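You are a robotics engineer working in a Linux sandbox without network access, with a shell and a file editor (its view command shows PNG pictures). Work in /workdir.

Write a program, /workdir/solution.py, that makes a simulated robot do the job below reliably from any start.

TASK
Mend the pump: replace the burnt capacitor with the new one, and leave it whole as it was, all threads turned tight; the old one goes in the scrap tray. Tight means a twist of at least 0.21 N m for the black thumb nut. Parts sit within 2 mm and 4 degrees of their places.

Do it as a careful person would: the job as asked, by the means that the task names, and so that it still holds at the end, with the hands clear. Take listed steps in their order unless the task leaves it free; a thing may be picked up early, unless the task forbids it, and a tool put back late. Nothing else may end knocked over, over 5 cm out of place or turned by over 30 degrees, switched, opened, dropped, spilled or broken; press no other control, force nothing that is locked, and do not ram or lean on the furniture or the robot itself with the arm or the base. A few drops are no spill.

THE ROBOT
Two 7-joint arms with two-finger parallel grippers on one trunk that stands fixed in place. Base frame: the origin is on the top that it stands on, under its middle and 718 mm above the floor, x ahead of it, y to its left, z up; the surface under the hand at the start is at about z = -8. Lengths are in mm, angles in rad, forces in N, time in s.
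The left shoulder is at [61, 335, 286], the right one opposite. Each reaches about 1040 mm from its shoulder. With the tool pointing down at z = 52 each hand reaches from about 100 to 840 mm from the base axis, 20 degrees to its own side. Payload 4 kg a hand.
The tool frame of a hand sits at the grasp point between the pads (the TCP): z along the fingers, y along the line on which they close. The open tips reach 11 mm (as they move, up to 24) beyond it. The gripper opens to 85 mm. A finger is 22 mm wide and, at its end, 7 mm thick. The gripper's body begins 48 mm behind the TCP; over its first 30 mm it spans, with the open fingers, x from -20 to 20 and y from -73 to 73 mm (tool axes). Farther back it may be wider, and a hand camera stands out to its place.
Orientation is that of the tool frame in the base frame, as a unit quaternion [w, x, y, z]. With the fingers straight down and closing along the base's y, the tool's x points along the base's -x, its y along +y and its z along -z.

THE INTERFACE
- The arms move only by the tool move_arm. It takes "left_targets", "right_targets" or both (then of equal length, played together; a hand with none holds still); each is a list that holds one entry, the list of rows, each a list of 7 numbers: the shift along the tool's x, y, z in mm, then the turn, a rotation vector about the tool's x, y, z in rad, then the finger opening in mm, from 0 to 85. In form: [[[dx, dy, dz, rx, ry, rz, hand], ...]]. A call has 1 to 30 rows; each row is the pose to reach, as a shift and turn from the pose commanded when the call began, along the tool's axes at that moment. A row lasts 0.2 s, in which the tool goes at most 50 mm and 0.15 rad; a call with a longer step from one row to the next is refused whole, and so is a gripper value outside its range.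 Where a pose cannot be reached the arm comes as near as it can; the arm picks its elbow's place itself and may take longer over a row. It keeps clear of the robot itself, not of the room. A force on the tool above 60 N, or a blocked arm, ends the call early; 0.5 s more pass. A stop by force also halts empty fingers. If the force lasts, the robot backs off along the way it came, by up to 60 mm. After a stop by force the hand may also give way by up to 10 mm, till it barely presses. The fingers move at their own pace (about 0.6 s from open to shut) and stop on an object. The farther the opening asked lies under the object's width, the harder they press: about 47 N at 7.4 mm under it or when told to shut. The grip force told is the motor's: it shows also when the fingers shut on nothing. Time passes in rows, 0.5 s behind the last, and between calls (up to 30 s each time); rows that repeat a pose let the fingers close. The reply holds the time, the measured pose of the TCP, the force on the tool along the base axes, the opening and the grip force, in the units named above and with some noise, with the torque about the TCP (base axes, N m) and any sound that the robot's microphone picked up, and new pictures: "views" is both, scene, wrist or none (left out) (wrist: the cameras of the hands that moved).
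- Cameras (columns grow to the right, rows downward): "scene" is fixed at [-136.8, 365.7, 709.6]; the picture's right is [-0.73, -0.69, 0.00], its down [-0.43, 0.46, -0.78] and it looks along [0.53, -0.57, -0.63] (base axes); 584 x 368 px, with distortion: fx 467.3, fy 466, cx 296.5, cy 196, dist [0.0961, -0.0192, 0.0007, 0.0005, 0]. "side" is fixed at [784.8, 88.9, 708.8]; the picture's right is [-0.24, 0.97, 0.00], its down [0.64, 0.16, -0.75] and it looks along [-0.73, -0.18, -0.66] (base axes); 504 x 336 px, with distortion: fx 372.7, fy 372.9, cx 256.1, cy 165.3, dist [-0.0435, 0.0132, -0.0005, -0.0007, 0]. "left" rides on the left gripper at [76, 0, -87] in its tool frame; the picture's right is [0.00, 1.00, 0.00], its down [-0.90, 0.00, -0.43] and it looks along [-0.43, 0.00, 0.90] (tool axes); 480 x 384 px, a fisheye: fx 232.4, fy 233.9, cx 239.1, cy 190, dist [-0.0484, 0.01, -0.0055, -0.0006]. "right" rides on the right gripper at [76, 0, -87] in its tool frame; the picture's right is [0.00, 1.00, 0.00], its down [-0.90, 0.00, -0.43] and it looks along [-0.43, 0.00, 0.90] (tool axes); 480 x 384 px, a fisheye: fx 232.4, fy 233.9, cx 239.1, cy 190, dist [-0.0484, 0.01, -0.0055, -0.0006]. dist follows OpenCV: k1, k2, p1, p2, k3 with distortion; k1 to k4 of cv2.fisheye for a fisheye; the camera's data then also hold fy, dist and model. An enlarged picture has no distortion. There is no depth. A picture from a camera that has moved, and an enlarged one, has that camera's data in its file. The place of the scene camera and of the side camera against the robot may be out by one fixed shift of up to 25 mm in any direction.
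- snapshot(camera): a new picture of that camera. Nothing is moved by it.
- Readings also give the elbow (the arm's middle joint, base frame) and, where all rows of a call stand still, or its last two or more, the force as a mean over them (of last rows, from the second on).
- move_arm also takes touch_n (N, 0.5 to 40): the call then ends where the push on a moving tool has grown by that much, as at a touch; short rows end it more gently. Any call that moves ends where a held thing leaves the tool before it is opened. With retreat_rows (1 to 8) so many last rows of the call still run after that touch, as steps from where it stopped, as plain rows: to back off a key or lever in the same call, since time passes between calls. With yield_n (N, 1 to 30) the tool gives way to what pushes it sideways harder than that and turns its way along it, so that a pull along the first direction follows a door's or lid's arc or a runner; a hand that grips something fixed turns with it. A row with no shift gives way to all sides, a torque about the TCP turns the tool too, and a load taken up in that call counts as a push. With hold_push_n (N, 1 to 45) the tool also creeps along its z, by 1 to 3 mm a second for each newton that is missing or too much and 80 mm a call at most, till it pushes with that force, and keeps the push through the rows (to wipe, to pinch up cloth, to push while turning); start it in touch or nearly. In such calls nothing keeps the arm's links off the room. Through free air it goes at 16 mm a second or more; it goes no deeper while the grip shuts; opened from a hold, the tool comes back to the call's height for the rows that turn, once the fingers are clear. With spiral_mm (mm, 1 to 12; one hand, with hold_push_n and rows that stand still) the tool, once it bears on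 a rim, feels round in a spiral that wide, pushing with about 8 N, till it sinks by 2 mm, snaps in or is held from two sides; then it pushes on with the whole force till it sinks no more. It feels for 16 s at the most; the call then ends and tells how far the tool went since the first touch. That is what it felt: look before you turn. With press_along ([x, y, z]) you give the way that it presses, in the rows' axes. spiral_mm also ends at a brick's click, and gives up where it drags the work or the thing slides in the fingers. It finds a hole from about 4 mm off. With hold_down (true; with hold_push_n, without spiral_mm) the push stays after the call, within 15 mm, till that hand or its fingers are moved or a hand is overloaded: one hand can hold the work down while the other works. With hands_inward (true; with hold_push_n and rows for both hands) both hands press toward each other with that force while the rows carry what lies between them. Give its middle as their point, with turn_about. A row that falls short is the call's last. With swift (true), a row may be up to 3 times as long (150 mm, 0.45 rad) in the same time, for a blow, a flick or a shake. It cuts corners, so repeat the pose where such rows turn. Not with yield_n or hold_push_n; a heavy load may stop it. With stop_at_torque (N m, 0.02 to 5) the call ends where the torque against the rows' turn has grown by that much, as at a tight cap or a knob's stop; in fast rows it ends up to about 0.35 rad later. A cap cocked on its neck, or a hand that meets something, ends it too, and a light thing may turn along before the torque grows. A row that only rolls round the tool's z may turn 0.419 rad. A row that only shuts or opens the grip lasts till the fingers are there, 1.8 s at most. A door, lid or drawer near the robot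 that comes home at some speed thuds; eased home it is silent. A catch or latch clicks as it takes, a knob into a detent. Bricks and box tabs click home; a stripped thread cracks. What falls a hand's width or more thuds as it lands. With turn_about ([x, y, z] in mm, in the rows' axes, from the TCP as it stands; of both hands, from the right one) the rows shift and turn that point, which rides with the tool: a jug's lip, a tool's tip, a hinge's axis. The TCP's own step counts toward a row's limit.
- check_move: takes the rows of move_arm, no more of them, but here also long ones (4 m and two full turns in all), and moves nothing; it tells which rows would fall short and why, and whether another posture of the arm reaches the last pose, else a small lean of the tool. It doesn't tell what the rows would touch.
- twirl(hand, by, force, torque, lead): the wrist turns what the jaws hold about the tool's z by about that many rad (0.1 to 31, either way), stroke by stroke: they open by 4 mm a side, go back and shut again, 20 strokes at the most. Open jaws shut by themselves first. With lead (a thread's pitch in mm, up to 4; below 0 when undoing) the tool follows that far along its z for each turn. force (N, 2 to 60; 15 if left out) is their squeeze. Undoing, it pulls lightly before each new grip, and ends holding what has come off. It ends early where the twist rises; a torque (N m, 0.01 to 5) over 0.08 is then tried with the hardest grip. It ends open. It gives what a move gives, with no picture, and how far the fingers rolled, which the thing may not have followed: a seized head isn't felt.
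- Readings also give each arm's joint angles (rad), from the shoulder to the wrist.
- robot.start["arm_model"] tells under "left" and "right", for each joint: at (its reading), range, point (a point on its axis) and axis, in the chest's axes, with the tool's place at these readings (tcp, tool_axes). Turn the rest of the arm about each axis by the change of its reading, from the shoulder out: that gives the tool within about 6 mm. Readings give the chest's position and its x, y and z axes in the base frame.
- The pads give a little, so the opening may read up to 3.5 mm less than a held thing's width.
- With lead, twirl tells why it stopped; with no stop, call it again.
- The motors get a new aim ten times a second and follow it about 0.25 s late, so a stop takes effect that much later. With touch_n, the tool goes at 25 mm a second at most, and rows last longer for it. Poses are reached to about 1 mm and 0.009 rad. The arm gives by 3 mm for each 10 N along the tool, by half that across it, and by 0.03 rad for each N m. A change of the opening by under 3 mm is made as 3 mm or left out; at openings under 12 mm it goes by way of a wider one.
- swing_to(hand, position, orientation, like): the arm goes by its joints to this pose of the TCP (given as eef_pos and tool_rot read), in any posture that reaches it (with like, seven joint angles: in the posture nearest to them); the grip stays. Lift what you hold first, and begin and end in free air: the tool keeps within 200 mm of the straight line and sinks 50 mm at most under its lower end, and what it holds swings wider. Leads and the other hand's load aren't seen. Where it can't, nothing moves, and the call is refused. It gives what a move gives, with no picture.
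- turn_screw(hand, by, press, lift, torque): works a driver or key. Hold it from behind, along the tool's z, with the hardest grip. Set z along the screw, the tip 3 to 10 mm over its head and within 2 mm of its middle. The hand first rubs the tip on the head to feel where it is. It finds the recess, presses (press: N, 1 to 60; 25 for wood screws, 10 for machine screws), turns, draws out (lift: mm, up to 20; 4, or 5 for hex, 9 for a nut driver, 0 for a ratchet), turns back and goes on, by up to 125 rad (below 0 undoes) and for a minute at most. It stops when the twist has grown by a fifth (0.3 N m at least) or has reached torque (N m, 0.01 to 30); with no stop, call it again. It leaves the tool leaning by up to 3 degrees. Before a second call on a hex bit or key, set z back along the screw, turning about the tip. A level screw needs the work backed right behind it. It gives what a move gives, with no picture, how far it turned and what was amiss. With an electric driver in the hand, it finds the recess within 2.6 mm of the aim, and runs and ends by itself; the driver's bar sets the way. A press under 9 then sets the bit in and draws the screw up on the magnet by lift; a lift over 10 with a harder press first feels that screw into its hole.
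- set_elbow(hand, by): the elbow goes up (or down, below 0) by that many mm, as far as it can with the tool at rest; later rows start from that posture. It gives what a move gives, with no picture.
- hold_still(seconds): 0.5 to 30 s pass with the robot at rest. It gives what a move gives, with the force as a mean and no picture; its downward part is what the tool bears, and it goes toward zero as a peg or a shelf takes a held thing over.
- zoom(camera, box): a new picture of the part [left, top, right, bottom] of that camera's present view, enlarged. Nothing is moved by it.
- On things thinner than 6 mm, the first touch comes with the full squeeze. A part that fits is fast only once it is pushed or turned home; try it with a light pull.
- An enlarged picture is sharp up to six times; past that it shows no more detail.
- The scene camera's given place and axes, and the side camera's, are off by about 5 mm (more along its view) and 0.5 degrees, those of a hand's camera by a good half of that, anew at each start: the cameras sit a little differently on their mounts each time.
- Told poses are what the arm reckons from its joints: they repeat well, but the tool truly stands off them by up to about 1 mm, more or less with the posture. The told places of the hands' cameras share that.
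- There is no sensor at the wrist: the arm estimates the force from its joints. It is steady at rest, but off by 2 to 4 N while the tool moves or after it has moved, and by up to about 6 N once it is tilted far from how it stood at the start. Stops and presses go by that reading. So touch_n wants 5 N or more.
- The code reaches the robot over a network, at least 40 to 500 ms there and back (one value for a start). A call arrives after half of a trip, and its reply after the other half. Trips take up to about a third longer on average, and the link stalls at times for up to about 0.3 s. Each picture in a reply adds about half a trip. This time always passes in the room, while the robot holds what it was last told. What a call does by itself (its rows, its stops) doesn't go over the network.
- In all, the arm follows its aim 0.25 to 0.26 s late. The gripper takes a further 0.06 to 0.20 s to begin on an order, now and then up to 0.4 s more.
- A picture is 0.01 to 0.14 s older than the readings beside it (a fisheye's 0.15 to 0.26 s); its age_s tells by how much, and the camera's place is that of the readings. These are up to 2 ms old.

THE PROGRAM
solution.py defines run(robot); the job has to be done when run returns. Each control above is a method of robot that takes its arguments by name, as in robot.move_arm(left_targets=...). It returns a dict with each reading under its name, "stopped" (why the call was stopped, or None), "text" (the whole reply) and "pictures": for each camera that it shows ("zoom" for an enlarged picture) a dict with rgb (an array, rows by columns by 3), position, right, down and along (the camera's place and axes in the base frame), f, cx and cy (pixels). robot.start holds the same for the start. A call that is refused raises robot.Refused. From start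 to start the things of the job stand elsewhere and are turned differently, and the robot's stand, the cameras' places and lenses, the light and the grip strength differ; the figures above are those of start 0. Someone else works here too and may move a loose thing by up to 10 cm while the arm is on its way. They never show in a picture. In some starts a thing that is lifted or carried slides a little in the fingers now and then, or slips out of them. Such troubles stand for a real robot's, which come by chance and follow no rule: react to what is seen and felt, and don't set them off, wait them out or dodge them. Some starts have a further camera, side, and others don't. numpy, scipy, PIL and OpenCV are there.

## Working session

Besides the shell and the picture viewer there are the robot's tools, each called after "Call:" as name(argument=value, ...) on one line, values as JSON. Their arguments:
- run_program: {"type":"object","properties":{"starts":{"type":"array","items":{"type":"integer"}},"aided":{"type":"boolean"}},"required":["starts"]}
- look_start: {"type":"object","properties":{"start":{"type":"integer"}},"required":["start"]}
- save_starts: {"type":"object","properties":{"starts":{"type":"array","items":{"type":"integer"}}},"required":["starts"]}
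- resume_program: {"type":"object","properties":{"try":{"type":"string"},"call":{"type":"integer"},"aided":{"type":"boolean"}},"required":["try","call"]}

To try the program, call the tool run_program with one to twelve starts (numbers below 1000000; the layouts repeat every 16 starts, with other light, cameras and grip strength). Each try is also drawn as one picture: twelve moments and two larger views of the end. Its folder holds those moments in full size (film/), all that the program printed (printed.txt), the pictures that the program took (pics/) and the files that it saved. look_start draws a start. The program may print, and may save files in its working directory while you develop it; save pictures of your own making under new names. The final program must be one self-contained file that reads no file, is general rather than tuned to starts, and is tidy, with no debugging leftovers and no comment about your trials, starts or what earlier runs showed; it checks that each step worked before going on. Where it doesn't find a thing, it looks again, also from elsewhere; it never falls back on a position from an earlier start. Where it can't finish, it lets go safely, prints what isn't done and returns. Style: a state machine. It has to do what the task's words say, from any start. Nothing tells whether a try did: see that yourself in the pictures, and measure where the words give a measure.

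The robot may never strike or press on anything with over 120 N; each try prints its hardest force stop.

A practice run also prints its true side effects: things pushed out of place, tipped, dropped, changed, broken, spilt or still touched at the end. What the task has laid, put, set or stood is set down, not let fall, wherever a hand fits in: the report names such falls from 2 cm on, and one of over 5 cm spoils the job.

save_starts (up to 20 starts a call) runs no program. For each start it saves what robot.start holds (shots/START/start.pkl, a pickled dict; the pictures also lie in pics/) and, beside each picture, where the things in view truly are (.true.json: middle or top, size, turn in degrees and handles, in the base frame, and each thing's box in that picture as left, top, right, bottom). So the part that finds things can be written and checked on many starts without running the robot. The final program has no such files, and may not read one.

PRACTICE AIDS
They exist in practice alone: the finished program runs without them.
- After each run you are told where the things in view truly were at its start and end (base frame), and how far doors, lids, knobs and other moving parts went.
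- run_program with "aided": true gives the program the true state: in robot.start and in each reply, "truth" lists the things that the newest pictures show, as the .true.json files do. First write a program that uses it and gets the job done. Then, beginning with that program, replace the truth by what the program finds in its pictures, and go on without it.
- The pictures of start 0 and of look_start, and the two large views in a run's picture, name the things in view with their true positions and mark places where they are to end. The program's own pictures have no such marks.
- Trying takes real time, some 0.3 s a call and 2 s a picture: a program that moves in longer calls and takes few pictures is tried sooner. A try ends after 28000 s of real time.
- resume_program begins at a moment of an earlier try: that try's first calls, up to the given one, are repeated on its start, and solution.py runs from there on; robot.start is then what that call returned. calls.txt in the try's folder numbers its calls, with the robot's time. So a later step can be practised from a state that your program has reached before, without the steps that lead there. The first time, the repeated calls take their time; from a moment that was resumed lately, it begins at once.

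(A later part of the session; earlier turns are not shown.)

```bash
cd /workdir && cat src/10_geom.py src/20_arm.py src/30_motion.py
```

```text
import collections
import contextlib
import copy
import functools
import itertools
import math

import cv2
import numpy as np
from scipy import ndimage
from scipy.optimize import least_squares
from scipy.sparse.csgraph import dijkstra
from scipy.spatial.transform import Rotation
from scipy.stats import qmc

HANDS = ("left", "right")
X, Y, Z = np.eye(3)


class Trouble(Exception):
    """A step did not work out; the state machine decides what comes next."""


class Barred(Trouble):
    """An arm cannot get where it is needed."""


class Missing(Trouble):
    def __init__(self, name):
        super().__init__(f"the {name} is not where it was")
        self.name = name


# ---------------------------------------------------------------- geometry

def unit(v):
    v = np.asarray(v, float)
    return v / (np.linalg.norm(v, axis=-1, keepdims=True) + 1e-12)


def turn(vector):
    return Rotation.from_rotvec(vector).as_matrix()


def turn_vector(matrix):
    return Rotation.from_matrix(matrix).as_rotvec()


def quaternion(T):
    return np.roll(Rotation.from_matrix(T[:3, :3]).as_quat(), 1).tolist()


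def wrap(angle, period=2 * math.pi):
    return (angle + period / 2) % period - period / 2


def heading(angle):
    return np.array([math.cos(angle), math.sin(angle), 0.0])


def bearing(v):
    return math.atan2(v[1], v[0])


def pose(position=(0, 0, 0), axes=np.eye(3)):
    T = np.eye(4)
    T[:3, :3], T[:3, 3] = axes, position
    return T


def shift(x=0.0, y=0.0, z=0.0):
    return pose((x, y, z))


def spin(vector):
    return pose(axes=turn(vector))


def frame(position, z, x):
    """The pose with this z axis whose x axis is as near to x as can be."""
    z = unit(z)
    y = unit(np.cross(z, x))
    return pose(position, np.column_stack([np.cross(y, z), y, z]))


def upright(position, yaw):
    return frame(position, Z, heading(yaw))


def downward(position, yaw):
    """A tool pose with the fingers down and the camera on the side that yaw names."""
    return frame(position, -Z, heading(yaw))


def inverse(T):
    return pose(-T[:3, :3].T @ T[:3, 3], T[:3, :3].T)


def apply(T, points):
    return np.asarray(points, float) @ T[:3, :3].T + T[:3, 3]


def nudged(T, step):
    """T moved by a shift and a rotation vector along its own axes."""
    return T @ pose(step[:3], turn(step[3:6]))


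def gap(A, B):
    """The distance and the angle between two poses."""
    return np.linalg.norm(A[:3, 3] - B[:3, 3]), np.linalg.norm(turn_vector(A[:3, :3].T @ B[:3, :3]))


def line(A, B, step=40.0, angle=0.13):
    """The poses after A on the straight way to B."""
    D = inverse(A) @ B
    whole = np.r_[D[:3, 3], turn_vector(D[:3, :3])]
    n = max(1, math.ceil(np.linalg.norm(whole[:3]) / step), math.ceil(np.linalg.norm(whole[3:]) / angle))
    return [nudged(A, whole * i / n) for i in range(1, n + 1)]


def ring(radius, z=0.0, n=40):
    return np.array([radius * heading(a) + z * Z for a in np.arange(n) * 2 * math.pi / n])


def oblong(middle, length, width):
    return middle + np.array([(-1, -1, 0), (1, -1, 0), (1, 1, 0), (-1, 1, 0)]) * (length / 2, width / 2, 0)


class Solid:
    """A box (three half sizes) or a cylinder along z (radius, half length)."""

    def __init__(self, T, *half):
        self.to_own, self.half = inverse(T), np.array(half, float)

    def distance(self, points):
        p = np.abs(apply(self.to_own, points))
        if len(self.half) == 2:
            p = np.stack([np.hypot(p[..., 0], p[..., 1]), p[..., 2]], -1)
        p = p - self.half
        return np.linalg.norm(np.maximum(p, 0), axis=-1) + np.minimum(p.max(-1), 0)


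def rod(a, b, radius):
    a, b = np.array(a, float), np.array(b, float)
    return Solid(frame((a + b) / 2, b - a, [0.6, 0.7, 0.1]), radius, np.linalg.norm(b - a) / 2)


# ---------------------------------------------------------------- the robot's own shape

MAST = [rod((0, 0, -20), (0, 0, 85), 48), Solid(shift(-15, 0, 92), 88, 34, 16),
        rod((0, 0, 90), (-270, 0, 1100), 22)]


def finger_reach(opening):
    """How far the finger tips stand out beyond the TCP."""
    return 24.0 - 13.0 * (opening / 85.0) ** 2.4


def hand_balls(openings):
    """The hand, at one opening or at several at once, as balls (x, y, z, radius) in the tool frame."""
    balls = []
    for side in (-1, 1):
        for opening in np.unique(np.round(openings)):
            y, tip = opening / 2, finger_reach(opening)
            balls += [(x, side * (y + 3.5), tip - z, 4.5) for x in (-7, 0, 7) for z in (4.5, 12, 20)]
            balls += [(x, side * (y + 7), tip - 31, 8) for x in (-5, 5)]
            balls += [(x, side * (y + 15), tip - 46, 13) for x in (-5, 5)]
            balls += [(0, side * (31 + 0.55 * y), -58, 19)]
        balls += [(0, side * 44, -78, 20), (0, side * 20, -68, 21), (62, side * 26, -158, 24)]
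    balls += [(0, 0, z, 44) for z in (-112, -150)] + [(0, 0, z, 47) for z in (-195, -240, -300)]
    balls += [(84, 0, -102, 25), (60, 0, -158, 27), (-56, 0, -100, 24)]
    return np.array(balls, float)


class Chain:
    """Forward and inverse kinematics of one arm, for many postures at a time."""

    def __init__(self, model, chest):
        self.at, self.range = np.array(model["at"]), np.array(model["range"])
        self.point, self.axis = apply(chest, model["point"]), unit(model["axis"]) @ chest[:3, :3].T
        tool = np.array(model["tool_axes"])
        self.tool = chest @ frame(model["tcp"], tool[2], tool[0])
        self.sense = np.sign(self.axis[6] @ self.tool[:3, 2])
        self.cross = np.cross(np.eye(3), self.axis[:, None, :])
        self.shoulder = np.r_[self.point[0, :2], self.point[1, 2]]

    def forward(self, q):
        """The tool poses, and each joint's point and axis."""
        d = (np.atleast_2d(q) - self.at)[..., None, None]
        steps = np.eye(3) + np.sin(d) * self.cross + (1 - np.cos(d)) * (self.cross @ self.cross)
        T = np.tile(np.eye(4), (len(d), 1, 1))
        points, axes = np.zeros((2, len(d), 7, 3))
        for i in range(7):
            points[:, i] = T[:, :3, :3] @ self.point[i] + T[:, :3, 3]
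            axes[:, i] = T[:, :3, :3] @ self.axis[i]
            T[:, :3, :3] = T[:, :3, :3] @ steps[:, i]
            T[:, :3, 3] = points[:, i] - T[:, :3, :3] @ self.point[i]
        return T @ self.tool, points, axes

    def solve(self, targets, seed=None):
        """Elbow-up postures for the tool poses, and the room (rad) left to the nearest joint's end."""
        targets = np.array(targets).reshape(-1, 4, 4)
        q = self.first_guess(targets) if seed is None else np.zeros((len(targets), 7)) + seed
        free = [0, 1, 3, 4, 5, 6]
        for _ in range(14):
            T, points, axes = self.forward(q)
            miss = np.c_[(targets[:, :3, 3] - T[:, :3, 3]) / 300,
                         turn_vector(targets[:, :3, :3] @ T[:, :3, :3].transpose(0, 2, 1))]
            J = np.concatenate([np.cross(axes, T[:, None, :3, 3] - points) / 300, axes], -1)[:, free]
            dq = np.linalg.solve(J @ J.transpose(0, 2, 1) + 1e-4 * np.eye(6), J @ miss[..., None])[..., 0]
            q[:, free] += dq / np.maximum(1, np.abs(dq).max(1, keepdims=True) / 0.6)
            if np.abs(miss).max() < 1e-4:
                break
        if seed is None:
            q = wrap(q)
        room = np.minimum(q - self.range[:, 0], self.range[:, 1] - q)
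        room[:, 3] = np.minimum(room[:, 3] * 2, q[:, 3] - 0.25)
        room[:, 5] = np.minimum(room[:, 5], q[:, 5] - 0.1)
        return q, np.where(np.abs(miss).max(1) < 2e-3, room.min(1), -1.0)

    def first_guess(self, targets):
        links = np.linalg.norm([self.point[3] - self.point[1], self.point[5] - self.point[3]], axis=1)
        wrist = targets[:, :3, 3] - np.linalg.norm(self.tool[:3, 3] - self.point[5]) * targets[:, :3, 2] - self.shoulder
        reach = np.linalg.norm(wrist, axis=1)
        q = np.zeros((len(targets), 7))
        q[:, 0] = np.arctan2(wrist[:, 1], wrist[:, 0]) * self.axis[0, 2]
        q[:, 3] = np.arccos(np.clip((reach ** 2 - links @ links) / (2 * links.prod()), -0.95, 0.99))
        q[:, 1] = np.arccos(wrist[:, 2] / reach) - np.arctan2(links[1] * np.sin(q[:, 3]),
                                                              links[0] + links[1] * np.cos(q[:, 3]))
        for joint, moved, wanted in ((4, 5, None), (5, 6, targets[:, :3, 2]), (6, None, targets[:, :3, 0])):
            T, points, axes = self.forward(q)
            about = axes[:, joint]
            if joint == 4:
                now, wanted = axes[:, 5], np.cross(T[:, :3, 2], targets[:, :3, 2])
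            else:
                now = T[:, :3, 2 if joint == 5 else 0]
            q[:, joint] = np.arctan2((np.cross(now, wanted) * about).sum(1), (now * wanted).sum(1))
        return q

    def balls(self, q, opening, load=()):
        """The hand, what it holds and the arm as balls in the base frame, and how many belong to the hand."""
        T, p, _ = self.forward(q)
        own = np.vstack([hand_balls(opening), np.reshape(load, (-1, 4))])
        hand = own[:, :3] @ T[:, :3, :3].transpose(0, 2, 1) + T[:, None, :3, 3]
        links = [(5, 3, t, 47) for t in np.linspace(0, 1, 6)] + [(3, 1, t, 50) for t in np.linspace(0, 1, 8)]
        arm = np.stack([p[:, a] + (p[:, b] - p[:, a]) * t for a, b, t, _ in links], 1)
        column = np.tile(self.shoulder - np.outer(np.arange(1, 6) * 55.0, Z), (len(T), 1, 1))
        return (np.concatenate([hand, arm, column], 1),
                np.r_[own[:, 3], [link[3] for link in links], [52] * 5], len(own))



# ---------------------------------------------------------------- moving

class Rig:
    """The robot with its latest readings, its two arms and what is known to stand in their way."""

    def __init__(self, robot):
        self.robot, self.readings = robot, dict(robot.start)
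        self.table = 0.0
        self.solids, self.heard = {}, []
        self.whim, self.dice = 0.0, np.random.default_rng(0)      # after a failure, choices vary and margins shrink
        chest = pose(robot.start["chest position"], np.array(robot.start["chest axes"]).T)
        self.arms = [Arm(self, name, Chain(robot.start["arm_model"][name], chest)) for name in HANDS]
        self.arms[0].other, self.arms[1].other = self.arms[1], self.arms[0]

    def call(self, control, **arguments):
        try:
            reply = getattr(self.robot, control)(**arguments)
        except self.robot.Refused as refusal:
            raise Trouble(f"{control} was refused: {refusal}") from None
        self.readings.update(reply)
        self.heard += [text for text in reply["text"].splitlines() if text.startswith("heard")]
        return reply

    def has_heard(self, sound):
        return any(sound in text for text in self.heard)

    def trunk_distance(self, points):
        """From each point to the robot's mast or the nearer of the columns that bear its shoulders."""
        return np.min([solid.distance(points) for solid in MAST]
                      + [np.linalg.norm((points - arm.chain.shoulder)[:, :2], axis=1) - 70 for arm in self.arms], axis=0)

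    def distance(self, points, ignore=()):
        """From each point to the nearest thing on the table."""
        return np.min([np.full(np.shape(points)[:-1], 1e3)]
                      + [solid.distance(points) for name, solids in self.solids.items() if name not in ignore
                         for solid in solids], axis=0)


class Arm:
    def __init__(self, rig, name, chain):
        self.rig, self.name, self.chain, self.other = rig, name, chain, None
        self.side = 1 if name == "left" else -1
        self.opening = min(85.0, self.width)
        self.holds, self.grasp, self.held_width, self.load = None, None, 0.0, ()
        self.aim, self.berth = self.pose, np.array([380, 560 * self.side, 420])
        self.resting = chain.solve(downward(self.berth, 0))[0][0]
        self.eye = Eye(self, rig.readings["pictures"][name])

    def reading(self, what):
        return np.array(self.rig.readings[f"{self.name}_{what}"], float)

    @property
    def pose(self):
        return pose(self.reading("eef_pos"), Rotation.from_quat(np.roll(self.reading("tool_rot"), -1)).as_matrix())

    @property
    def joints(self):
        return self.reading("joint angles")

    @property
    def width(self):
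        return float(self.reading("grip_width"))

    @property
    def squeezes(self):
        return self.reading("finger_force") > 5 and self.width > 8

    @property
    def posture(self):
        """The elbow-up posture for the present pose."""
        q, room = self.chain.solve(self.pose)
        q[0, 6] = self.joints[6] + wrap(q[0, 6] - self.joints[6])
        return q[0] if room[0] > -1 else self.joints

    @property
    def wound(self):
        """Left to itself, the elbow swings out and down as the hand moves and rolls."""
        return np.abs(self.joints - self.posture).max() > 0.6

    @contextlib.contextmanager
    def supposed_at(self, T, opening):
        """For planning ahead: meanwhile the arm counts as standing there."""
        readings = self.rig.readings
        self.rig.readings = {**readings, f"{self.name}_joint angles": self.chain.solve(T)[0][0],
                             f"{self.name}_eef_pos": T[:3, 3], f"{self.name}_tool_rot": quaternion(T),
                             f"{self.name}_grip_width": opening}
        try:
            yield
        finally:
            self.rig.readings = readings

    def balls(self, resting=False):
        centres, radii, _ = self.chain.balls(self.resting if resting else self.joints, self.width, self.load)
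        return centres[0], radii

    def gaps(self, q, opening, ignore=(), other=True):
        """For each posture, the least distance to the table and its things, and that to the rest of the robot.

        The robot's own parts count a little nearer than they are. With other=False the other arm is taken
        to be at rest."""
        centres, radii, n = self.chain.balls(q, opening, self.load)
        hand, links, link_radii = centres[:, :n], centres[:, :n + 14], radii[:n + 14]
        sway, margins = np.r_[np.zeros(n), np.linspace(0, 60, 6)], np.r_[np.full(n, 5), np.full(14, 12)]
        above = hand[..., 2] - radii[:n] - self.rig.table
        things = [self.rig.distance(centres[:, :n + 6], ignore) - radii[:n + 6] - sway,
                  np.where((above > -1) & (radii[:n] < 16), 1e3, above) if "table" in ignore else above]
        robot = [ball_gaps(links, link_radii, *self.other.balls(not other)) - 10,
                 ball_gaps(hand, radii[:n], centres[:, n + 9:], radii[n + 9:]) - 12]
        robot += [solid.distance(links) - link_radii - margins for solid in MAST]
        return np.hstack(things).min(1), np.hstack(robot).min(1)

    def clearance(self, *arguments):
        return np.minimum(*self.gaps(*arguments))

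    def rate(self, poses, opening, ignore=(), back=60.0, other=False):
        """How good each tool pose is, by the joints' room and the clearance there and that far back; -inf if unfit."""
        poses = np.reshape(poses, (-1, 4, 4))
        q, room = self.chain.solve(poses)
        rating, fit = np.full(len(poses), -np.inf), np.flatnonzero(room > 0.03)
        if len(fit):
            q_back, room_back = self.chain.solve(poses[fit] @ shift(z=-back), q[fit])
            room = np.minimum(room[fit], room_back)
            free = np.minimum(*(self.clearance(p, opening, ignore, other) for p in (q[fit], q_back)))
            free += min(4.0, 0.4 * self.rig.whim)
            rating[fit] = np.where((room > 0.03) & (free > 0), 0, -np.inf) + 10 * np.log(np.clip(room / 0.5, 0.01, 1))
            rating[fit] += 8 * np.log(np.clip((free + 2) / 27, 0.01, 1)) - 0.5 * np.abs(q[fit, 6] - self.joints[6])
            rating[fit] -= 6 * np.clip(np.abs(q[fit, 0]) - 1.2, 0, None)
        return rating

    def ranked(self, poses, opening, costs=0.0, ignore=(), back=60.0, other=False):
        """The fit ones of the tool poses, the best first."""
        rating = self.rate(poses, opening, ignore, back, other) - costs
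        rating += self.rig.whim * self.rig.dice.random(len(rating))
        if not np.any(rating > -np.inf):
            raise Barred(f"the {self.name} hand finds no room there")
        return np.reshape(poses, (-1, 4, 4))[[i for i in np.argsort(-rating) if rating[i] > -np.inf]]

    def act(self, control, **arguments):
        """One of the robot's own manoeuvres."""
        reply = self.rig.call(control, hand=self.name, **arguments)
        self.aim = self.pose
        if control == "twirl":
            self.opening = min(85.0, self.width)
        return reply

    def play(self, poses, opening=None, **options):
        """Runs through the poses, and tells why the robot stopped, if it did."""
        if opening is not None:
            self.opening = float(np.clip(opening, 0, 85))
        for first in range(0, len(poses), 30):
            part = poses[first:first + 30]
            moves = [inverse(self.aim) @ T for T in part]
            rows = [[*map(float, D[:3, 3]), *map(float, turn_vector(D[:3, :3])), self.opening] for D in moves]
            reply = self.rig.call("move_arm", **{f"{self.name}_targets": [rows]}, **options)
            stop = reply["stopped"] or ("out of reach" if "out of reach" in reply["text"] else None)
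            adrift = gap(self.pose, part[-1])[0] > 3 + np.linalg.norm(self.reading("wrist_force"))
            self.aim = self.pose if stop or adrift or "hold_push_n" in options else part[-1]
            if self.holds and self.width < self.held_width - 3:
                raise Trouble(f"the {self.holds} slipped out of the {self.name} hand")
            if stop:
                return stop
        return None

    def go(self, T, opening=None, step=40.0, within=None):
        """Straight to the pose; with within (mm), corrected until it reads that near."""
        stop = self.play(line(self.aim, T, step), opening)
        for _ in range(2 if within else 0):
            distance, angle = gap(self.pose, T)
            if stop or distance + 30 * angle < within + 0.1:
                break
            stop = self.play([self.aim @ inverse(self.pose) @ T] * 2)
        if stop:
            raise Trouble(f"the {self.name} arm stopped short: {stop}")

    def advance(self, distance, step=40.0):
        self.go(self.aim @ shift(z=distance), step=step)

    def rise(self, distance, step=40.0):
        self.go(shift(z=distance) @ self.aim, step=step)

    def grip(self, opening):
        self.play([self.aim], opening)

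    def feel(self, T, step=1.2, force=7.0):
        """Slowly toward the pose; tells whether the tool met something on the way."""
        stop = self.play(line(self.aim, T @ inverse(self.pose) @ self.aim, step), touch_n=force)
        if stop and "as was asked" not in stop:
            raise Trouble(f"the {self.name} arm stopped short: {stop}")
        return bool(stop)

    def meets(self, T, force=10.0):
        """Feels its way to the pose more briskly. The force reading jumps at times, so a touch has to come twice."""
        return self.feel(T, 5, force) and self.feel(T, 5, force)

    def tug(self):
        """Tells by a light pull whether the load sits fast."""
        before, height = self.aim, self.pose[2, 3]
        self.go(shift(z=4.5) @ before, step=1.0)
        fast = self.pose[2, 3] < height + 3
        self.go(before, step=2)
        return fast

    def peck(self, T, start, end):
        """Feels down from one height over the tool pose to the other, and tells where the tool then stands."""
        self.go(shift(z=start) @ T, step=15, within=0.4)
        self.feel(shift(z=end) @ T, 1.0, 12)
        return self.pose[:3, 3]

    def seat(self, T, rim, sunk, doubt):
        """Pecks round the tool pose T, at which the load is home, until the load sinks to that height over it.

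        Where it misses, it stands at the height of the rim; doubt is how far off T may be to the side."""
        grid = np.mgrid[-4:4.1:0.25, -4:4.1:0.25].transpose(1, 2, 0)
        chance, height = np.exp(-(grid ** 2).sum(-1) / (2 * doubt ** 2)), rim
        for _ in range(10):
            spot = shift(*grid.reshape(-1, 2)[ndimage.gaussian_filter(chance, 2.4).argmax()]) @ T
            *miss, height = self.peck(spot, height + 3, sunk - 10) - T[:3, 3]
            if height < sunk:
                return
            chance *= 1 - 0.8 * np.exp(-(np.linalg.norm(grid - miss, axis=-1) / 0.9) ** 4)
            self.rise(height + 5 - self.aim[2, 3] + T[2, 3])
            if height > rim + 5:
                break
        raise Trouble(f"the {self.holds} does not go in")

    def press(self, height, force, sound):
        """Pushes straight down with up to that force, until the sound comes or the tool is at that height.

        The arm gives to the side as well, so the aim is put right as the force grows."""
        start = self.pose
        for _ in range(16):
            missing, sunk = force - self.reading("wrist_force")[2], start[2, 3] - self.pose[2, 3]
            if missing < 2 or self.pose[2, 3] < height or self.rig.has_heard(sound):
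                break
            deeper = shift(z=-sunk - min(5.0, 0.45 * missing)) @ start
            if self.play(line(self.aim, deeper @ inverse(self.pose) @ self.aim, 1.5)):
                break
        self.go(self.pose, step=5)

    def lift_elbow(self, ignore=()):
        wanted, T = self.posture, self.aim
        if not self.wound or abs(wanted[6]) > 3.0:
            return
        things, robot = self.gaps(np.linspace(self.joints, wanted, 12), self.width, ignore)
        if things.min() > min(15, things[0] - 3) and robot.min() > min(0, robot[0] - 10):
            with contextlib.suppress(Trouble):
                self.act("swing_to", position=T[:3, 3].tolist(), orientation=quaternion(T), like=wanted.tolist())
                self.aim = T

    def waypoints(self, here, goal):
        """The two postures, those above and behind them, and some high over the middle of the table."""
        ends = self.chain.forward([here, goal])[0]
        near = [shift(z=max(25, height + self.rig.table - T[2, 3])) @ T for height in (150, 220, 300, 380) for T in ends]
        q, room = self.chain.solve([*near, *ends @ shift(z=-90)], np.tile([here, goal], (5, 1)))
        hubs = self.chain.solve([downward((x, y * self.side, 420), 0) for x in (190, 330, 450) for y in (-150, 100, 400)])[0]
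        hubs[:, 6] = (here[6] + goal[6]) / 2
        stops = np.vstack([q[room > -0.5], hubs])
        return np.vstack([here, goal, stops[np.all((stops > self.chain.range[:, 0]) & (stops < self.chain.range[:, 1]), 1)]])

    def route(self, goal, opening, ignore=()):
        """Postures from here to the goal posture that keep clear of everything, or None."""
        stops = self.waypoints(self.posture, goal)
        ends, end_gaps = self.chain.forward(stops[:2])[0], self.clearance(stops[:2], opening, ignore)

        @functools.cache
        def leg(a, b):
            path = np.linspace(stops[a], stops[b], 2 + int(np.abs(stops[b] - stops[a]).max() / 0.02))[1:]
            places = self.chain.forward(path)[0][:, :3, 3]
            wanted = np.minimum(20, np.min([g - 3 + 0.12 * np.linalg.norm(places - T[:3, 3], axis=1)
                                            for g, T in zip(end_gaps, ends)], axis=0))
            return path if np.all(self.clearance(path, opening, ignore) >= wanted) else None

        lengths = np.linalg.norm(stops[:, None] - stops, axis=-1) + 0.05
        while True:
            following, order = dijkstra(lengths, indices=1, return_predecessors=True)[1], [0]
            if following[0] < 0:
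                return None
            while order[-1] != 1:
                order.append(following[order[-1]])
            blocked = next((pair for pair in zip(order, order[1:]) if leg(*pair) is None), None)
            if blocked is None:
                return np.vstack([leg(*pair) for pair in zip(order, order[1:])])
            lengths[blocked] = lengths[blocked[::-1]] = np.inf

    def way(self, goals, opening, ignore=()):
        """The first of the goal poses that has a free way, and the postures along it."""
        goals, barred = np.reshape(goals, (-1, 4, 4)), []
        for T, goal, room in zip(goals, *self.chain.solve(goals)):
            novel = len(barred) < 12 and all(np.abs(goal - q)[:6].max() > 0.1 * len(barred) for q in barred)
            if room > 0 and novel and self.gaps(goal, opening)[1] > -8:
                path = self.route(goal, opening, ignore)
                if path is not None:
                    return T, path
                barred.append(goal)
        raise Barred(f"the {self.name} arm has no free way")

    def travel(self, goals, opening=None, within=None, ignore=()):
        """Round the obstacles, with the elbow up, to the first of the goal poses that has a free way; gives it."""
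        T, path = self.way(goals, (self.width, opening or self.width), ignore)
        poses, along = [self.aim], list(self.chain.forward(path)[0][:-1]) + [T]
        for now, ahead in zip(along, along[1:]):
            distance, angle = gap(poses[-1], ahead)
            if distance > (22 if self.holds else 44) or angle > 0.135:
                poses.append(now)
        self.lift_elbow(ignore)
        for leg in np.array_split(poses[1:] + [T], 1 + len(poses) // 14):
            stop = self.play(leg, opening)
            if stop:
                raise Trouble(f"the {self.name} arm stopped on its way: {stop}")
            self.lift_elbow(ignore)
        if within:
            self.go(T, within=within)
        return T


def ball_gaps(centres, radii, others, other_radii):
    """For each ball of each posture, the gap to the nearest of the other balls."""
    square = ((centres ** 2).sum(-1)[..., None] + (others ** 2).sum(-1)[..., None, :]
              - 2 * centres @ np.swapaxes(others, -1, -2))
    return (np.sqrt(np.maximum(square, 0)) - other_radii).min(-1) - radii
```

```bash
cd /workdir && cat src/40_eye.py src/45_parts.py src/50_see.py
```

```text
# ---------------------------------------------------------------- cameras

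class View:
    """A picture of a hand camera. Its pose is the told one, put right by the eye's calibration."""

    def __init__(self, picture, eye):
        self.rgb, self.eye, self.tool = picture["rgb"], eye, eye.arm.pose
        self.told = frame(picture["position"], picture["along"], picture["right"])
        self.focal = np.array([picture["f"], picture.get("fy", picture["f"])])
        self.centre = np.array([picture["cx"], picture["cy"]])
        self.bend = picture["dist"] if picture.get("model") == "fisheye" else None

    @property
    def pose(self):
        return nudged(self.told, self.eye.correction)

    def within(self, T):
        """The same view, with its place given in the frame T."""
        view = copy.copy(self)
        view.told = inverse(T) @ self.told
        return view

    def nearest_first(self, *poses):
        return sorted(poses, key=lambda T: gap(T, self.pose)[0])

    def project(self, points, camera=None):
        p = apply(inverse(self.pose if camera is None else camera), points)
        if self.bend is None:
            return self.centre + self.focal * p[..., :2] / np.maximum(p[..., 2:], 1e-3)
        off = np.hypot(p[..., :1], p[..., 1:2]) + 1e-9
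        angle = np.minimum(np.arctan2(off, p[..., 2:]), 1.4)
        return self.centre + self.focal * p[..., :2] / off * angle * np.polyval([*self.bend[::-1], 1], angle ** 2)

    def rays(self, pixels):
        p = (np.asarray(pixels, float) - self.centre) / self.focal
        if self.bend is not None:
            bent = angle = np.linalg.norm(p, axis=-1, keepdims=True) + 1e-9
            for _ in range(6):
                angle = bent / np.polyval([*self.bend[::-1], 1], angle ** 2)
            p = p / bent * np.tan(angle)
        return unit(np.concatenate([p, np.ones_like(p[..., :1])], -1)) @ self.pose[:3, :3].T

    def at_height(self, pixels, z):
        rays, origin = self.rays(pixels), self.pose[:3, 3]
        return origin + rays * (z - origin[2]) / rays[..., 2:]


class Eye:
    def __init__(self, arm, picture):
        self.arm, self.correction = arm, np.zeros(6)
        self.first = View(picture, self)
        self.mount = inverse(arm.pose) @ self.first.told

    def look(self):
        return View(self.arm.rig.call("snapshot", camera=self.arm.name)["pictures"][self.arm.name], self)

    def zoom(self, point, radius):
        """An enlarged picture of the ball of that radius round the point."""
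        camera = nudged(self.arm.pose @ self.mount, self.correction)
        middle = self.first.project(point, camera)
        half = np.clip(self.first.focal[0] * radius / np.linalg.norm(point - camera[:3, 3]), 25, 130)
        size = np.array(self.first.rgb.shape[1::-1])
        middle = np.clip(middle, half, size - half)
        box = [int(round(v)) for v in (*(middle - half), *(middle + half))]
        return View(self.arm.rig.call("zoom", camera=self.arm.name, box=box)["pictures"]["zoom"], self)



# ---------------------------------------------------------------- the parts, in mm at size 1

# The frames of the pump, the cover and the nut coincide when all is assembled: the origin lies where the stud
# leaves the cover, and x points at the pump's brass end. A capacitor's origin lies between its blades, x goes
# from one blade to the other and z points at its top.
PUMP_HEIGHT, STUD_HEIGHT = 183.0, 9.0
COVER_LENGTH, COVER_WIDTH, COVER_HEIGHT, COVER_MIDDLE = 94.6, 56.2, 63.0, -23.6
NUT_HEIGHT, NUT_WIDTH, NUT_BORE = 16.6, 28.5, 6.2
NUT_TEETH = 14.8, 13.3, 10.9                         # outer and inner radius, height
NUT_COLLAR = 7.6, 4.1                                # outer and inner radius of the face that it stands on
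CAN_LENGTH, CAN_RADIUS = 48.3, 14.8
NUT_FLAT, CAN_FLAT = math.pi / 12, math.pi / 16      # the rolls at which the fingers lie flat on them
BLADE_LENGTH, BLADE_WIDTH, BLADE_GAP = 10.3, 5.8, 11.8
SOCKET, BOARD = np.array([-42.1, 0.0, -57.8]), np.array([-24.0, 0.0, -57.8])
BOARD_LENGTH, BOARD_WIDTH = 87.5, 49.2
LEAFLET_WIDTH, LEAFLET_LEAN = 402.0, math.radians(30)
SIGN = np.array([(-43.5, 11.77, 0), (-30.9, -11.23, 0), (-56.1, -11.23, 0)])

# Boxes (middle, three half sizes) and cylinders (one end, the other end, radius) that contain each thing.
CAN_SHAPE = [((0, 0, 0), (0, 0, CAN_LENGTH), CAN_RADIUS), ((0, 0, -BLADE_LENGTH), (0, 0, 0), 6)]
SHAPES = {
    "pump": [((-122, 0, -115), (78, 0, -115), 49), ((78, 0, -115), (101, 0, -115), 17),
             ((62, 0, -115), (62, 0, -55), 17), ((-2, 0, -179), (75, 54, 4)), ((-10, 0, -165), (50, 30, 18)),
             ((COVER_MIDDLE, 0, -67), (48, 28, 10))],
    "stud": [((0, 0, -57), (0, 0, STUD_HEIGHT), 3)],
    "cover": [((COVER_MIDDLE, 0, -COVER_HEIGHT / 2), (COVER_LENGTH / 2, COVER_WIDTH / 2, COVER_HEIGHT / 2))],
    "nut": [((0, 0, 0), (0, 0, NUT_HEIGHT), 15)],
    "old": CAN_SHAPE,
    "new": CAN_SHAPE,
    "tray": [((0, 0, 13), (50, 50, 13))],
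    "block": [((0, 0, 4), (35, 35, 4)), ((0, 0, 0), (0, 0, 21), 16)],
    "leaflet": [((0, 80, 150), (222, 80, 158))],
}


def solids_of(name, T, size):
    return [rod(*apply(T, np.multiply(part[:2], size)), part[2] * size) if len(part) == 3
            else Solid(T @ pose(np.multiply(part[0], size)), *np.multiply(part[1], size)) for part in SHAPES[name]]


def balls_of(name, T, size):
    """Balls (x, y, z, radius) that fill the thing."""
    grid = (np.mgrid[-72:25:12, -18:19:12, -55:50:8].reshape(3, -1).T if name == "cover"
            else np.outer(np.arange(-9, 48, 4), Z)) * size
    depth = -np.min([solid.distance(grid) for solid in solids_of(name, np.eye(4), size)], axis=0)
    keep = (depth > 4) & (depth < 16)
    return np.c_[apply(T, grid[keep]), depth[keep]]


def can_points(size):
    """The capacitor's body, from the rim of its foot to the rim of its top."""
    return size * np.vstack([ring(CAN_RADIUS - 0.8), ring(CAN_RADIUS, 1.0), ring(CAN_RADIUS, CAN_LENGTH - 1.8),
                             ring(CAN_RADIUS - 1.35, CAN_LENGTH)])


def reversed_can(T, size):
    return T @ shift(z=CAN_LENGTH * size) @ spin(math.pi * X)


def reversed_nut(T, size):
    return T @ shift(z=NUT_HEIGHT * size) @ spin(math.pi * X)


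def blade_points(size):
    return [size * np.vstack([oblong(x * X + z * Z, 0.9, BLADE_WIDTH) for z in (0, -BLADE_LENGTH)])
            for x in (-BLADE_GAP / 2, BLADE_GAP / 2)]


def cover_points(size):
    """The cover with its rounded corners, the sign on it and the hole for the stud."""
    top = (oblong(COVER_MIDDLE * X, COVER_LENGTH - 6, COVER_WIDTH - 6)[:, None] + ring(3, n=16)).reshape(-1, 3)
    return [size * np.r_[top, top - COVER_HEIGHT * Z], size * SIGN, size * ring(4.1)]


def slot_points(size):
    """The brass rims of the two slots in the board."""
    return [size * oblong(SOCKET + x * X, 4.5, 9.6) for x in (-BLADE_GAP / 2, BLADE_GAP / 2)]


# ---------------------------------------------------------------- reading pictures

def sample(image, pixels):
    """The picture's values at the pixels, NaN outside it."""
    places = np.reshape(np.float32(pixels), (-1, *np.shape(pixels)[-2:]))
    return cv2.remap(image, places, None, cv2.INTER_LINEAR, borderValue=np.nan).reshape(np.shape(pixels)[:-1])


def shades(view, blur=1.0):
    return np.moveaxis(cv2.GaussianBlur(view.rgb.astype(np.float32), (0, 0), blur), -1, 0)


def lightness(view, blur=1.0):
    return np.log(shades(view, blur).mean(0) + 8)


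def darkness(view):
    return -lightness(view)


def whiteness(view):
    return np.log(shades(view, 0.8).min(0) + 40)


def yellowness(view):
    r, g, b = shades(view)
    return 2 * (np.minimum(r, g) - b) / (np.maximum(r, g) + 20)


def redness(view):
    r, g, b = shades(view, 0.8)
    return 2.5 * (r - g) / (r + g + b + 30)


def brownness(view):
    r, g, b = shades(view, 0.8)
    return 4 * np.minimum(r - b, 2 * (g - b)) / (r + g + b + 30)


def outlines(mask, least):
    """The outer outlines of the mask's patches that cover at least so many pixels."""
    found = cv2.findContours(mask.astype(np.uint8), cv2.RETR_LIST, cv2.CHAIN_APPROX_SIMPLE)[0]
    return [outline for outline in found if -cv2.contourArea(outline, oriented=True) >= least]


def steps(image, starts, normals, reach, signed=True):
    """Along each normal, the offset and size of the picture's steepest fall (or rise) within reach (pixels)."""
    offsets = np.arange(-reach - 1.0, reach + 1.1, 0.5)
    profile = sample(image, starts[:, None] + offsets[:, None] * normals[:, None])
    fall = np.nan_to_num(profile[:, :-2] - profile[:, 2:])
    fall = fall if signed else np.abs(fall)
    best = fall[:, 1:-1].argmax(1) + 1
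    before, peak, after = (fall[np.arange(len(fall)), best + k] for k in (-1, 0, 1))
    fine = np.clip(0.5 * (after - before) / np.maximum(2 * peak - before - after, 1e-6), -1, 1)
    return offsets[best + 1] + 0.5 * fine, peak


def warning_signs(view):
    """The corners (pixels) of each yellow warning triangle."""
    yellow, (red, _, blue) = yellowness(view), shades(view)
    signs = []
    for outline in (outline for level in (0.66, 0.44, 0.9, 0.28) for outline in outlines(yellow > level, 300)):
        hull = cv2.convexHull(outline)
        corners = cv2.approxPolyDP(hull, 0.06 * cv2.arcLength(hull, True), True)[:, 0].astype(float)
        if len(corners) != 3 or any(np.linalg.norm((sign - corners).mean(0)) < 8 for sign in signs):
            continue
        area = np.linalg.det(corners[1:] - corners[0]) / 2
        if not 0.8 < cv2.contourArea(outline) / abs(area) < 1.35:
            continue
        corners = corners[::int(np.sign(area))]
        for reach in (5, 2):
            sides = []
            for a, b in zip(corners, np.roll(corners, -1, 0)):
                along = a + np.linspace(0.12, 0.88, 30)[:, None] * (b - a)
                normal = np.tile(unit(b - a)[::-1] * [1, -1], (30, 1))
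                edge = along + steps(-blue / np.maximum(red, 1), along, normal, reach)[0][:, None] * normal
                dx, dy, x, y = cv2.fitLine(edge.astype(np.float32), cv2.DIST_HUBER, 0.4, 0.01, 0.001).ravel()
                sides.append([dy, -dx, y * dx - x * dy])
            corners = np.cross(np.roll(sides, 1, 0), sides)
            corners = corners[:, :2] / corners[:, 2:]
        signs.append(corners)
    return signs


def silhouette(view, T, points, count=90):
    """Points of a convex body that lie evenly along its outline in the picture, and the outward normals there."""
    pixels = view.project(apply(T, points))
    hull = cv2.convexHull(pixels.astype(np.float32), returnPoints=False).ravel()
    ahead = np.roll(hull, -1)
    edges = pixels[ahead] - pixels[hull]
    lengths = np.linalg.norm(edges, axis=1) + 1e-9
    ends = np.cumsum(lengths)
    marks = (np.arange(count) + 0.5) / count * ends[-1]
    k = np.searchsorted(ends, marks)
    rest = ((ends[k] - marks) / lengths[k])[:, None]
    return points[hull[k]] * rest + points[ahead[k]] * (1 - rest), unit(edges[k])[:, ::-1] * [1, -1]


def edge_scores(slopes, pixels, normals, signed=True):
    """How plainly (up to 1) the picture has edges with these normals at these pixels, as a mean over the last axis."""
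    dx, dy = (np.nan_to_num(sample(slope, pixels)) for slope in slopes)
    across, along = -dx * normals[:, 0] - dy * normals[:, 1], dy * normals[:, 0] - dx * normals[:, 1]
    plain = (np.maximum(across, 0) if signed else np.abs(across)) - 0.5 * np.abs(along)
    return (np.maximum(plain, 0) / (np.abs(plain) + 0.03)).mean(-1)


def convex_edges(view, T, parts, counts):
    return map(np.vstack, zip(*(silhouette(view, T, part, count) for part, count in zip(parts, counts))))


def board_edges(view, T, size, slots=True):
    parts = [size * oblong(BOARD, BOARD_LENGTH, BOARD_WIDTH), *slot_points(size) * slots]
    points, normals = convex_edges(view, T, parts, (90, 90, 90))
    return points, np.r_[normals[:90], -normals[90:]]


def can_edges(view, T, size):
    body, height = can_points(size), apply(inverse(T), view.pose[:3, 3])[2]
    ends = [body[:40]] * int(height < -5) + [body[-40:]] * int(height > CAN_LENGTH * size + 5)
    return convex_edges(view, T, [body, *ends], (90, 40))


def cover_edges(view, T, size):
    height = apply(inverse(T), view.pose[:3, 3])[2]
    return convex_edges(view, T, cover_points(size), (120, 45, 25) if height > 12 else (120,))


def nut_edges(view, T, size):
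    """The toothed face that is turned to the camera, the rings on that side, and the near teeth's far end."""
    camera = apply(inverse(T), view.pose[:3, 3])
    if camera[2] > NUT_HEIGHT / 2:
        height, depth, rings = NUT_HEIGHT, -NUT_TEETH[2], [size * ring(NUT_BORE / 2, NUT_HEIGHT)]
    else:
        height, depth, rings = NUT_HEIGHT - NUT_TEETH[2], NUT_TEETH[2], [size * ring(radius) for radius in NUT_COLLAR]
    corners = size * np.stack([ring(NUT_TEETH[0], height, 24)[::2], ring(NUT_TEETH[1], height, 24)[1::2]], 1).reshape(-1, 3)
    sides = np.repeat(np.roll(corners, -1, 0) - corners, 3, 0)
    face = np.repeat(corners, 3, 0) + sides * np.tile([0.22, 0.5, 0.78], 24)[:, None]
    near = (np.cross(sides, Z) * unit(camera - face)).sum(1) > 0.5
    points, sides = np.r_[face, face[near] + depth * size * Z], np.r_[sides, sides[near]]
    normals = unit(view.project(apply(T, points + 0.1 * sides)) - view.project(apply(T, points)))[:, ::-1] * [1, -1]
    return map(np.vstack, zip((points, normals), convex_edges(view, T, rings, (30, 30))))


# For each thing: its edges in a view (points, and normals in the picture), the quality in which they show, and
# whether the normals always point to the darker side.
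EDGES = {
    "socket": (board_edges, whiteness, True),
    "board": (functools.partial(board_edges, slots=False), whiteness, True),
    "cover": (cover_edges, whiteness, False),
    "nut": (nut_edges, lambda view: 1.5 * lightness(view, 1.3), False),
    "new": (can_edges, whiteness, False),
    "old": (can_edges, lightness, False),
}


class EdgeFit:
    """Moves a thing from the pose T until its edges lie on those in the views.

    spread says how far it may be off along and about the axes of the pivot, or else its own."""

    def __init__(self, name, views, T, size, spread, pivot=None):
        self.edges, quality, self.signed = EDGES[name]
        self.views, self.size, self.spread = views, size, np.array(spread, float)
        self.pivot = T if pivot is None else pivot
        self.offset = inverse(self.pivot) @ T
        self.cameras, self.images = [view.pose for view in views], [quality(view) for view in views]
        self.slopes = [np.gradient(cv2.GaussianBlur(image, (0, 0), 1.2))[::-1] for image in self.images]
        self.scales = [view.focal[0] / np.linalg.norm((T - view.pose)[:3, 3]) for view in views]

    def pose(self, x):
        return nudged(self.pivot, x[:6] * self.spread) @ self.offset

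    def pixels(self, x, k, points):
        """Each view but the first may also be out of place by a millimetre or two."""
        play = 1.5 * x[3 + 3 * k:6 + 3 * k] * bool(k)
        return self.views[k].project(apply(self.pose(x), points) + play, self.cameras[k])

    def matches(self, x, k, reach, slack):
        """The edge points in view k, their normals, where they belong and how surely."""
        points, normals = self.edges(self.views[k], self.pose(x), self.size)
        pixels = self.pixels(x, k, points)
        if reach:
            offsets, falls = steps(self.images[k], pixels, normals, reach, self.signed)
            return points, normals, pixels + offsets[:, None] * normals, np.clip(falls / 0.05, 0, 1)
        slack *= self.scales[k]
        shifts = np.mgrid[-slack:slack:2, -slack:slack:2].reshape(2, -1).T
        scores = edge_scores(self.slopes[k], pixels + shifts[:, None], normals, self.signed)
        return points, normals, pixels + shifts[scores.argmax()], np.ones(len(points))

    def settle(self, start, slack):
        x = np.r_[start, np.zeros(3 * len(self.views) - 3)]
        for reach in (None, 8, 5, 3, 2, 2):
            points, *rest = zip(*(self.matches(x, k, reach, slack) for k in range(len(self.views))))
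            normals, wanted, weights = map(np.concatenate, rest)

            def misses(x):
                return ((np.vstack([self.pixels(x, *each) for each in enumerate(points)]) - wanted) * normals).sum(1)

            J = (np.array([misses(x + d) for d in np.eye(len(x)) * 1e-4]) - misses(x)).T * 1e4
            for _ in range(4):
                miss = misses(x)
                w = 0.1 * weights / (1 + (miss / (0.3 * reach)) ** 2) if reach else 0.1 * weights
                x = x - np.linalg.solve(J.T @ (J * w[:, None]) + np.eye(len(x)), J.T @ (w * miss) + x * bool(reach))
        return float(np.mean(np.exp(-misses(x) ** 2) * weights)), tuple(x[:6])

    def best(self, slack):
        """The pose, which may look slack mm off at first, and how much of the edges was found (0 to 1)."""
        found, x = self.settle(np.zeros(6), slack)
        starts = qmc.Halton(6, scramble=False)
        for count, width in ((30, 1.7), (12, 0.8), (8, 0.3)):
            found, x = max((found, x), *(self.settle(x + width * (2 * start - 1), slack) for start in starts.random(count)))
        return self.pose(np.array(x)), found


def sign_near(view, T, size):
    """The corners, in the order of SIGN, of the warning sign that looks most like that of a cover at T, or None."""
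    expected = view.project(apply(T, SIGN * size))
    signs = [np.roll(corners, k, 0) for corners in warning_signs(view) for k in range(3)]
    return min(signs, key=lambda corners: np.linalg.norm(corners - expected), default=None)


def fit_sign(view, corners, T, size, spread):
    """The cover's pose near T that puts its warning sign on these corners, and the miss in pixels."""
    def misses(x):
        return np.r_[(view.project(apply(nudged(T, x * spread), SIGN * size)) - corners).ravel(), 0.4 * x]

    step = least_squares(misses, np.zeros(6)).x
    return nudged(T, step * spread), np.linalg.norm(misses(step))


def level_cover(view, height, size, doubt):
    """The pose of a cover in view that stands upright with its top near this height, or None."""
    slopes = np.gradient(lightness(view, 2.5))[::-1]
    top = size * oblong(COVER_MIDDLE * X, COVER_LENGTH, COVER_WIDTH)
    best, cover = 0.2, None
    for corners in (np.roll(corners, k, 0) for corners in warning_signs(view) for k in range(3)):
        places = view.at_height(corners, height)
        T = upright(places.mean(0), bearing(places[1] - places[2])) @ pose(-SIGN.mean(0) * size)
        T, miss = fit_sign(view, corners, T, size, np.array([30, 30, doubt, 0.004, 0.004, 0.5]))
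        points, normals = silhouette(view, T, top)
        score = edge_scores(slopes, view.project(apply(T, points)), normals, signed=False)
        if miss < 3 and score > best:
            best, cover = score, T
    return cover


def calibrate(eye, sights, cover, size):
    """Finds the camera's true mount, the cover's pose and its size from (view, sign corners) pairs.

    The arm's own errors shift a whole picture, so the sign's shape counts for more than its place."""
    scales = np.array([3, 3, 3, 0.005, 0.005, 0.005])

    def misses(x):
        eye.correction = x[5:] * scales
        sign = apply(upright(x[:3], x[3]), SIGN * x[4])
        off = np.array([view.project(sign) - corners for view, corners in sights])
        common = off.mean(1, keepdims=True)
        return np.r_[(off - common).ravel() / 0.3, common.ravel() / 1.5, x[5:], (x[4] - size) / 0.02]

    x = least_squares(misses, np.r_[cover[:3, 3], bearing(cover[:3, 0]), size, np.zeros(6)], loss="soft_l1").x
    return upright(x[:3], x[3]), x[4], np.median(np.abs(misses(x)))


def shows_collar(view, nut, size):
    points, normals = silhouette(view, nut, size * ring(NUT_COLLAR[0]))
    return edge_scores(np.gradient(lightness(view, 1.3))[::-1], view.project(apply(nut, points)), normals, False) > 0.3


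def fit_blades(views, T, size):
    """The capacitor's pose, rolled so that its blades lie on edges, and how plain those are (0 to 1).

    The blades mirror their surroundings, so an edge counts whichever side of it is the brighter."""
    rolls, shifts = np.radians(np.arange(-90, 90)), np.mgrid[-3:3.1:0.75, -3:3.1:0.75].reshape(2, -1).T
    scores = np.zeros(len(rolls))
    for view in views:
        body = EdgeFit("new", [view], T, size, [2, 2, 2, 0.01, 0.01, 1e-4]).best(3)[0]
        slopes = np.gradient(lightness(view, 1.0))[::-1]
        for i, roll in enumerate(rolls):
            rolled = body @ spin(roll * Z)
            points, normals = convex_edges(view, rolled, blade_points(size), (40, 40))
            scores[i] += edge_scores(slopes, view.project(apply(rolled, points)) + shifts[:, None], normals, False).max()
    scores = ndimage.gaussian_filter1d(scores / len(views), 1.0, mode="wrap")
    return T @ spin(rolls[scores.argmax()] * Z), scores.max()
```

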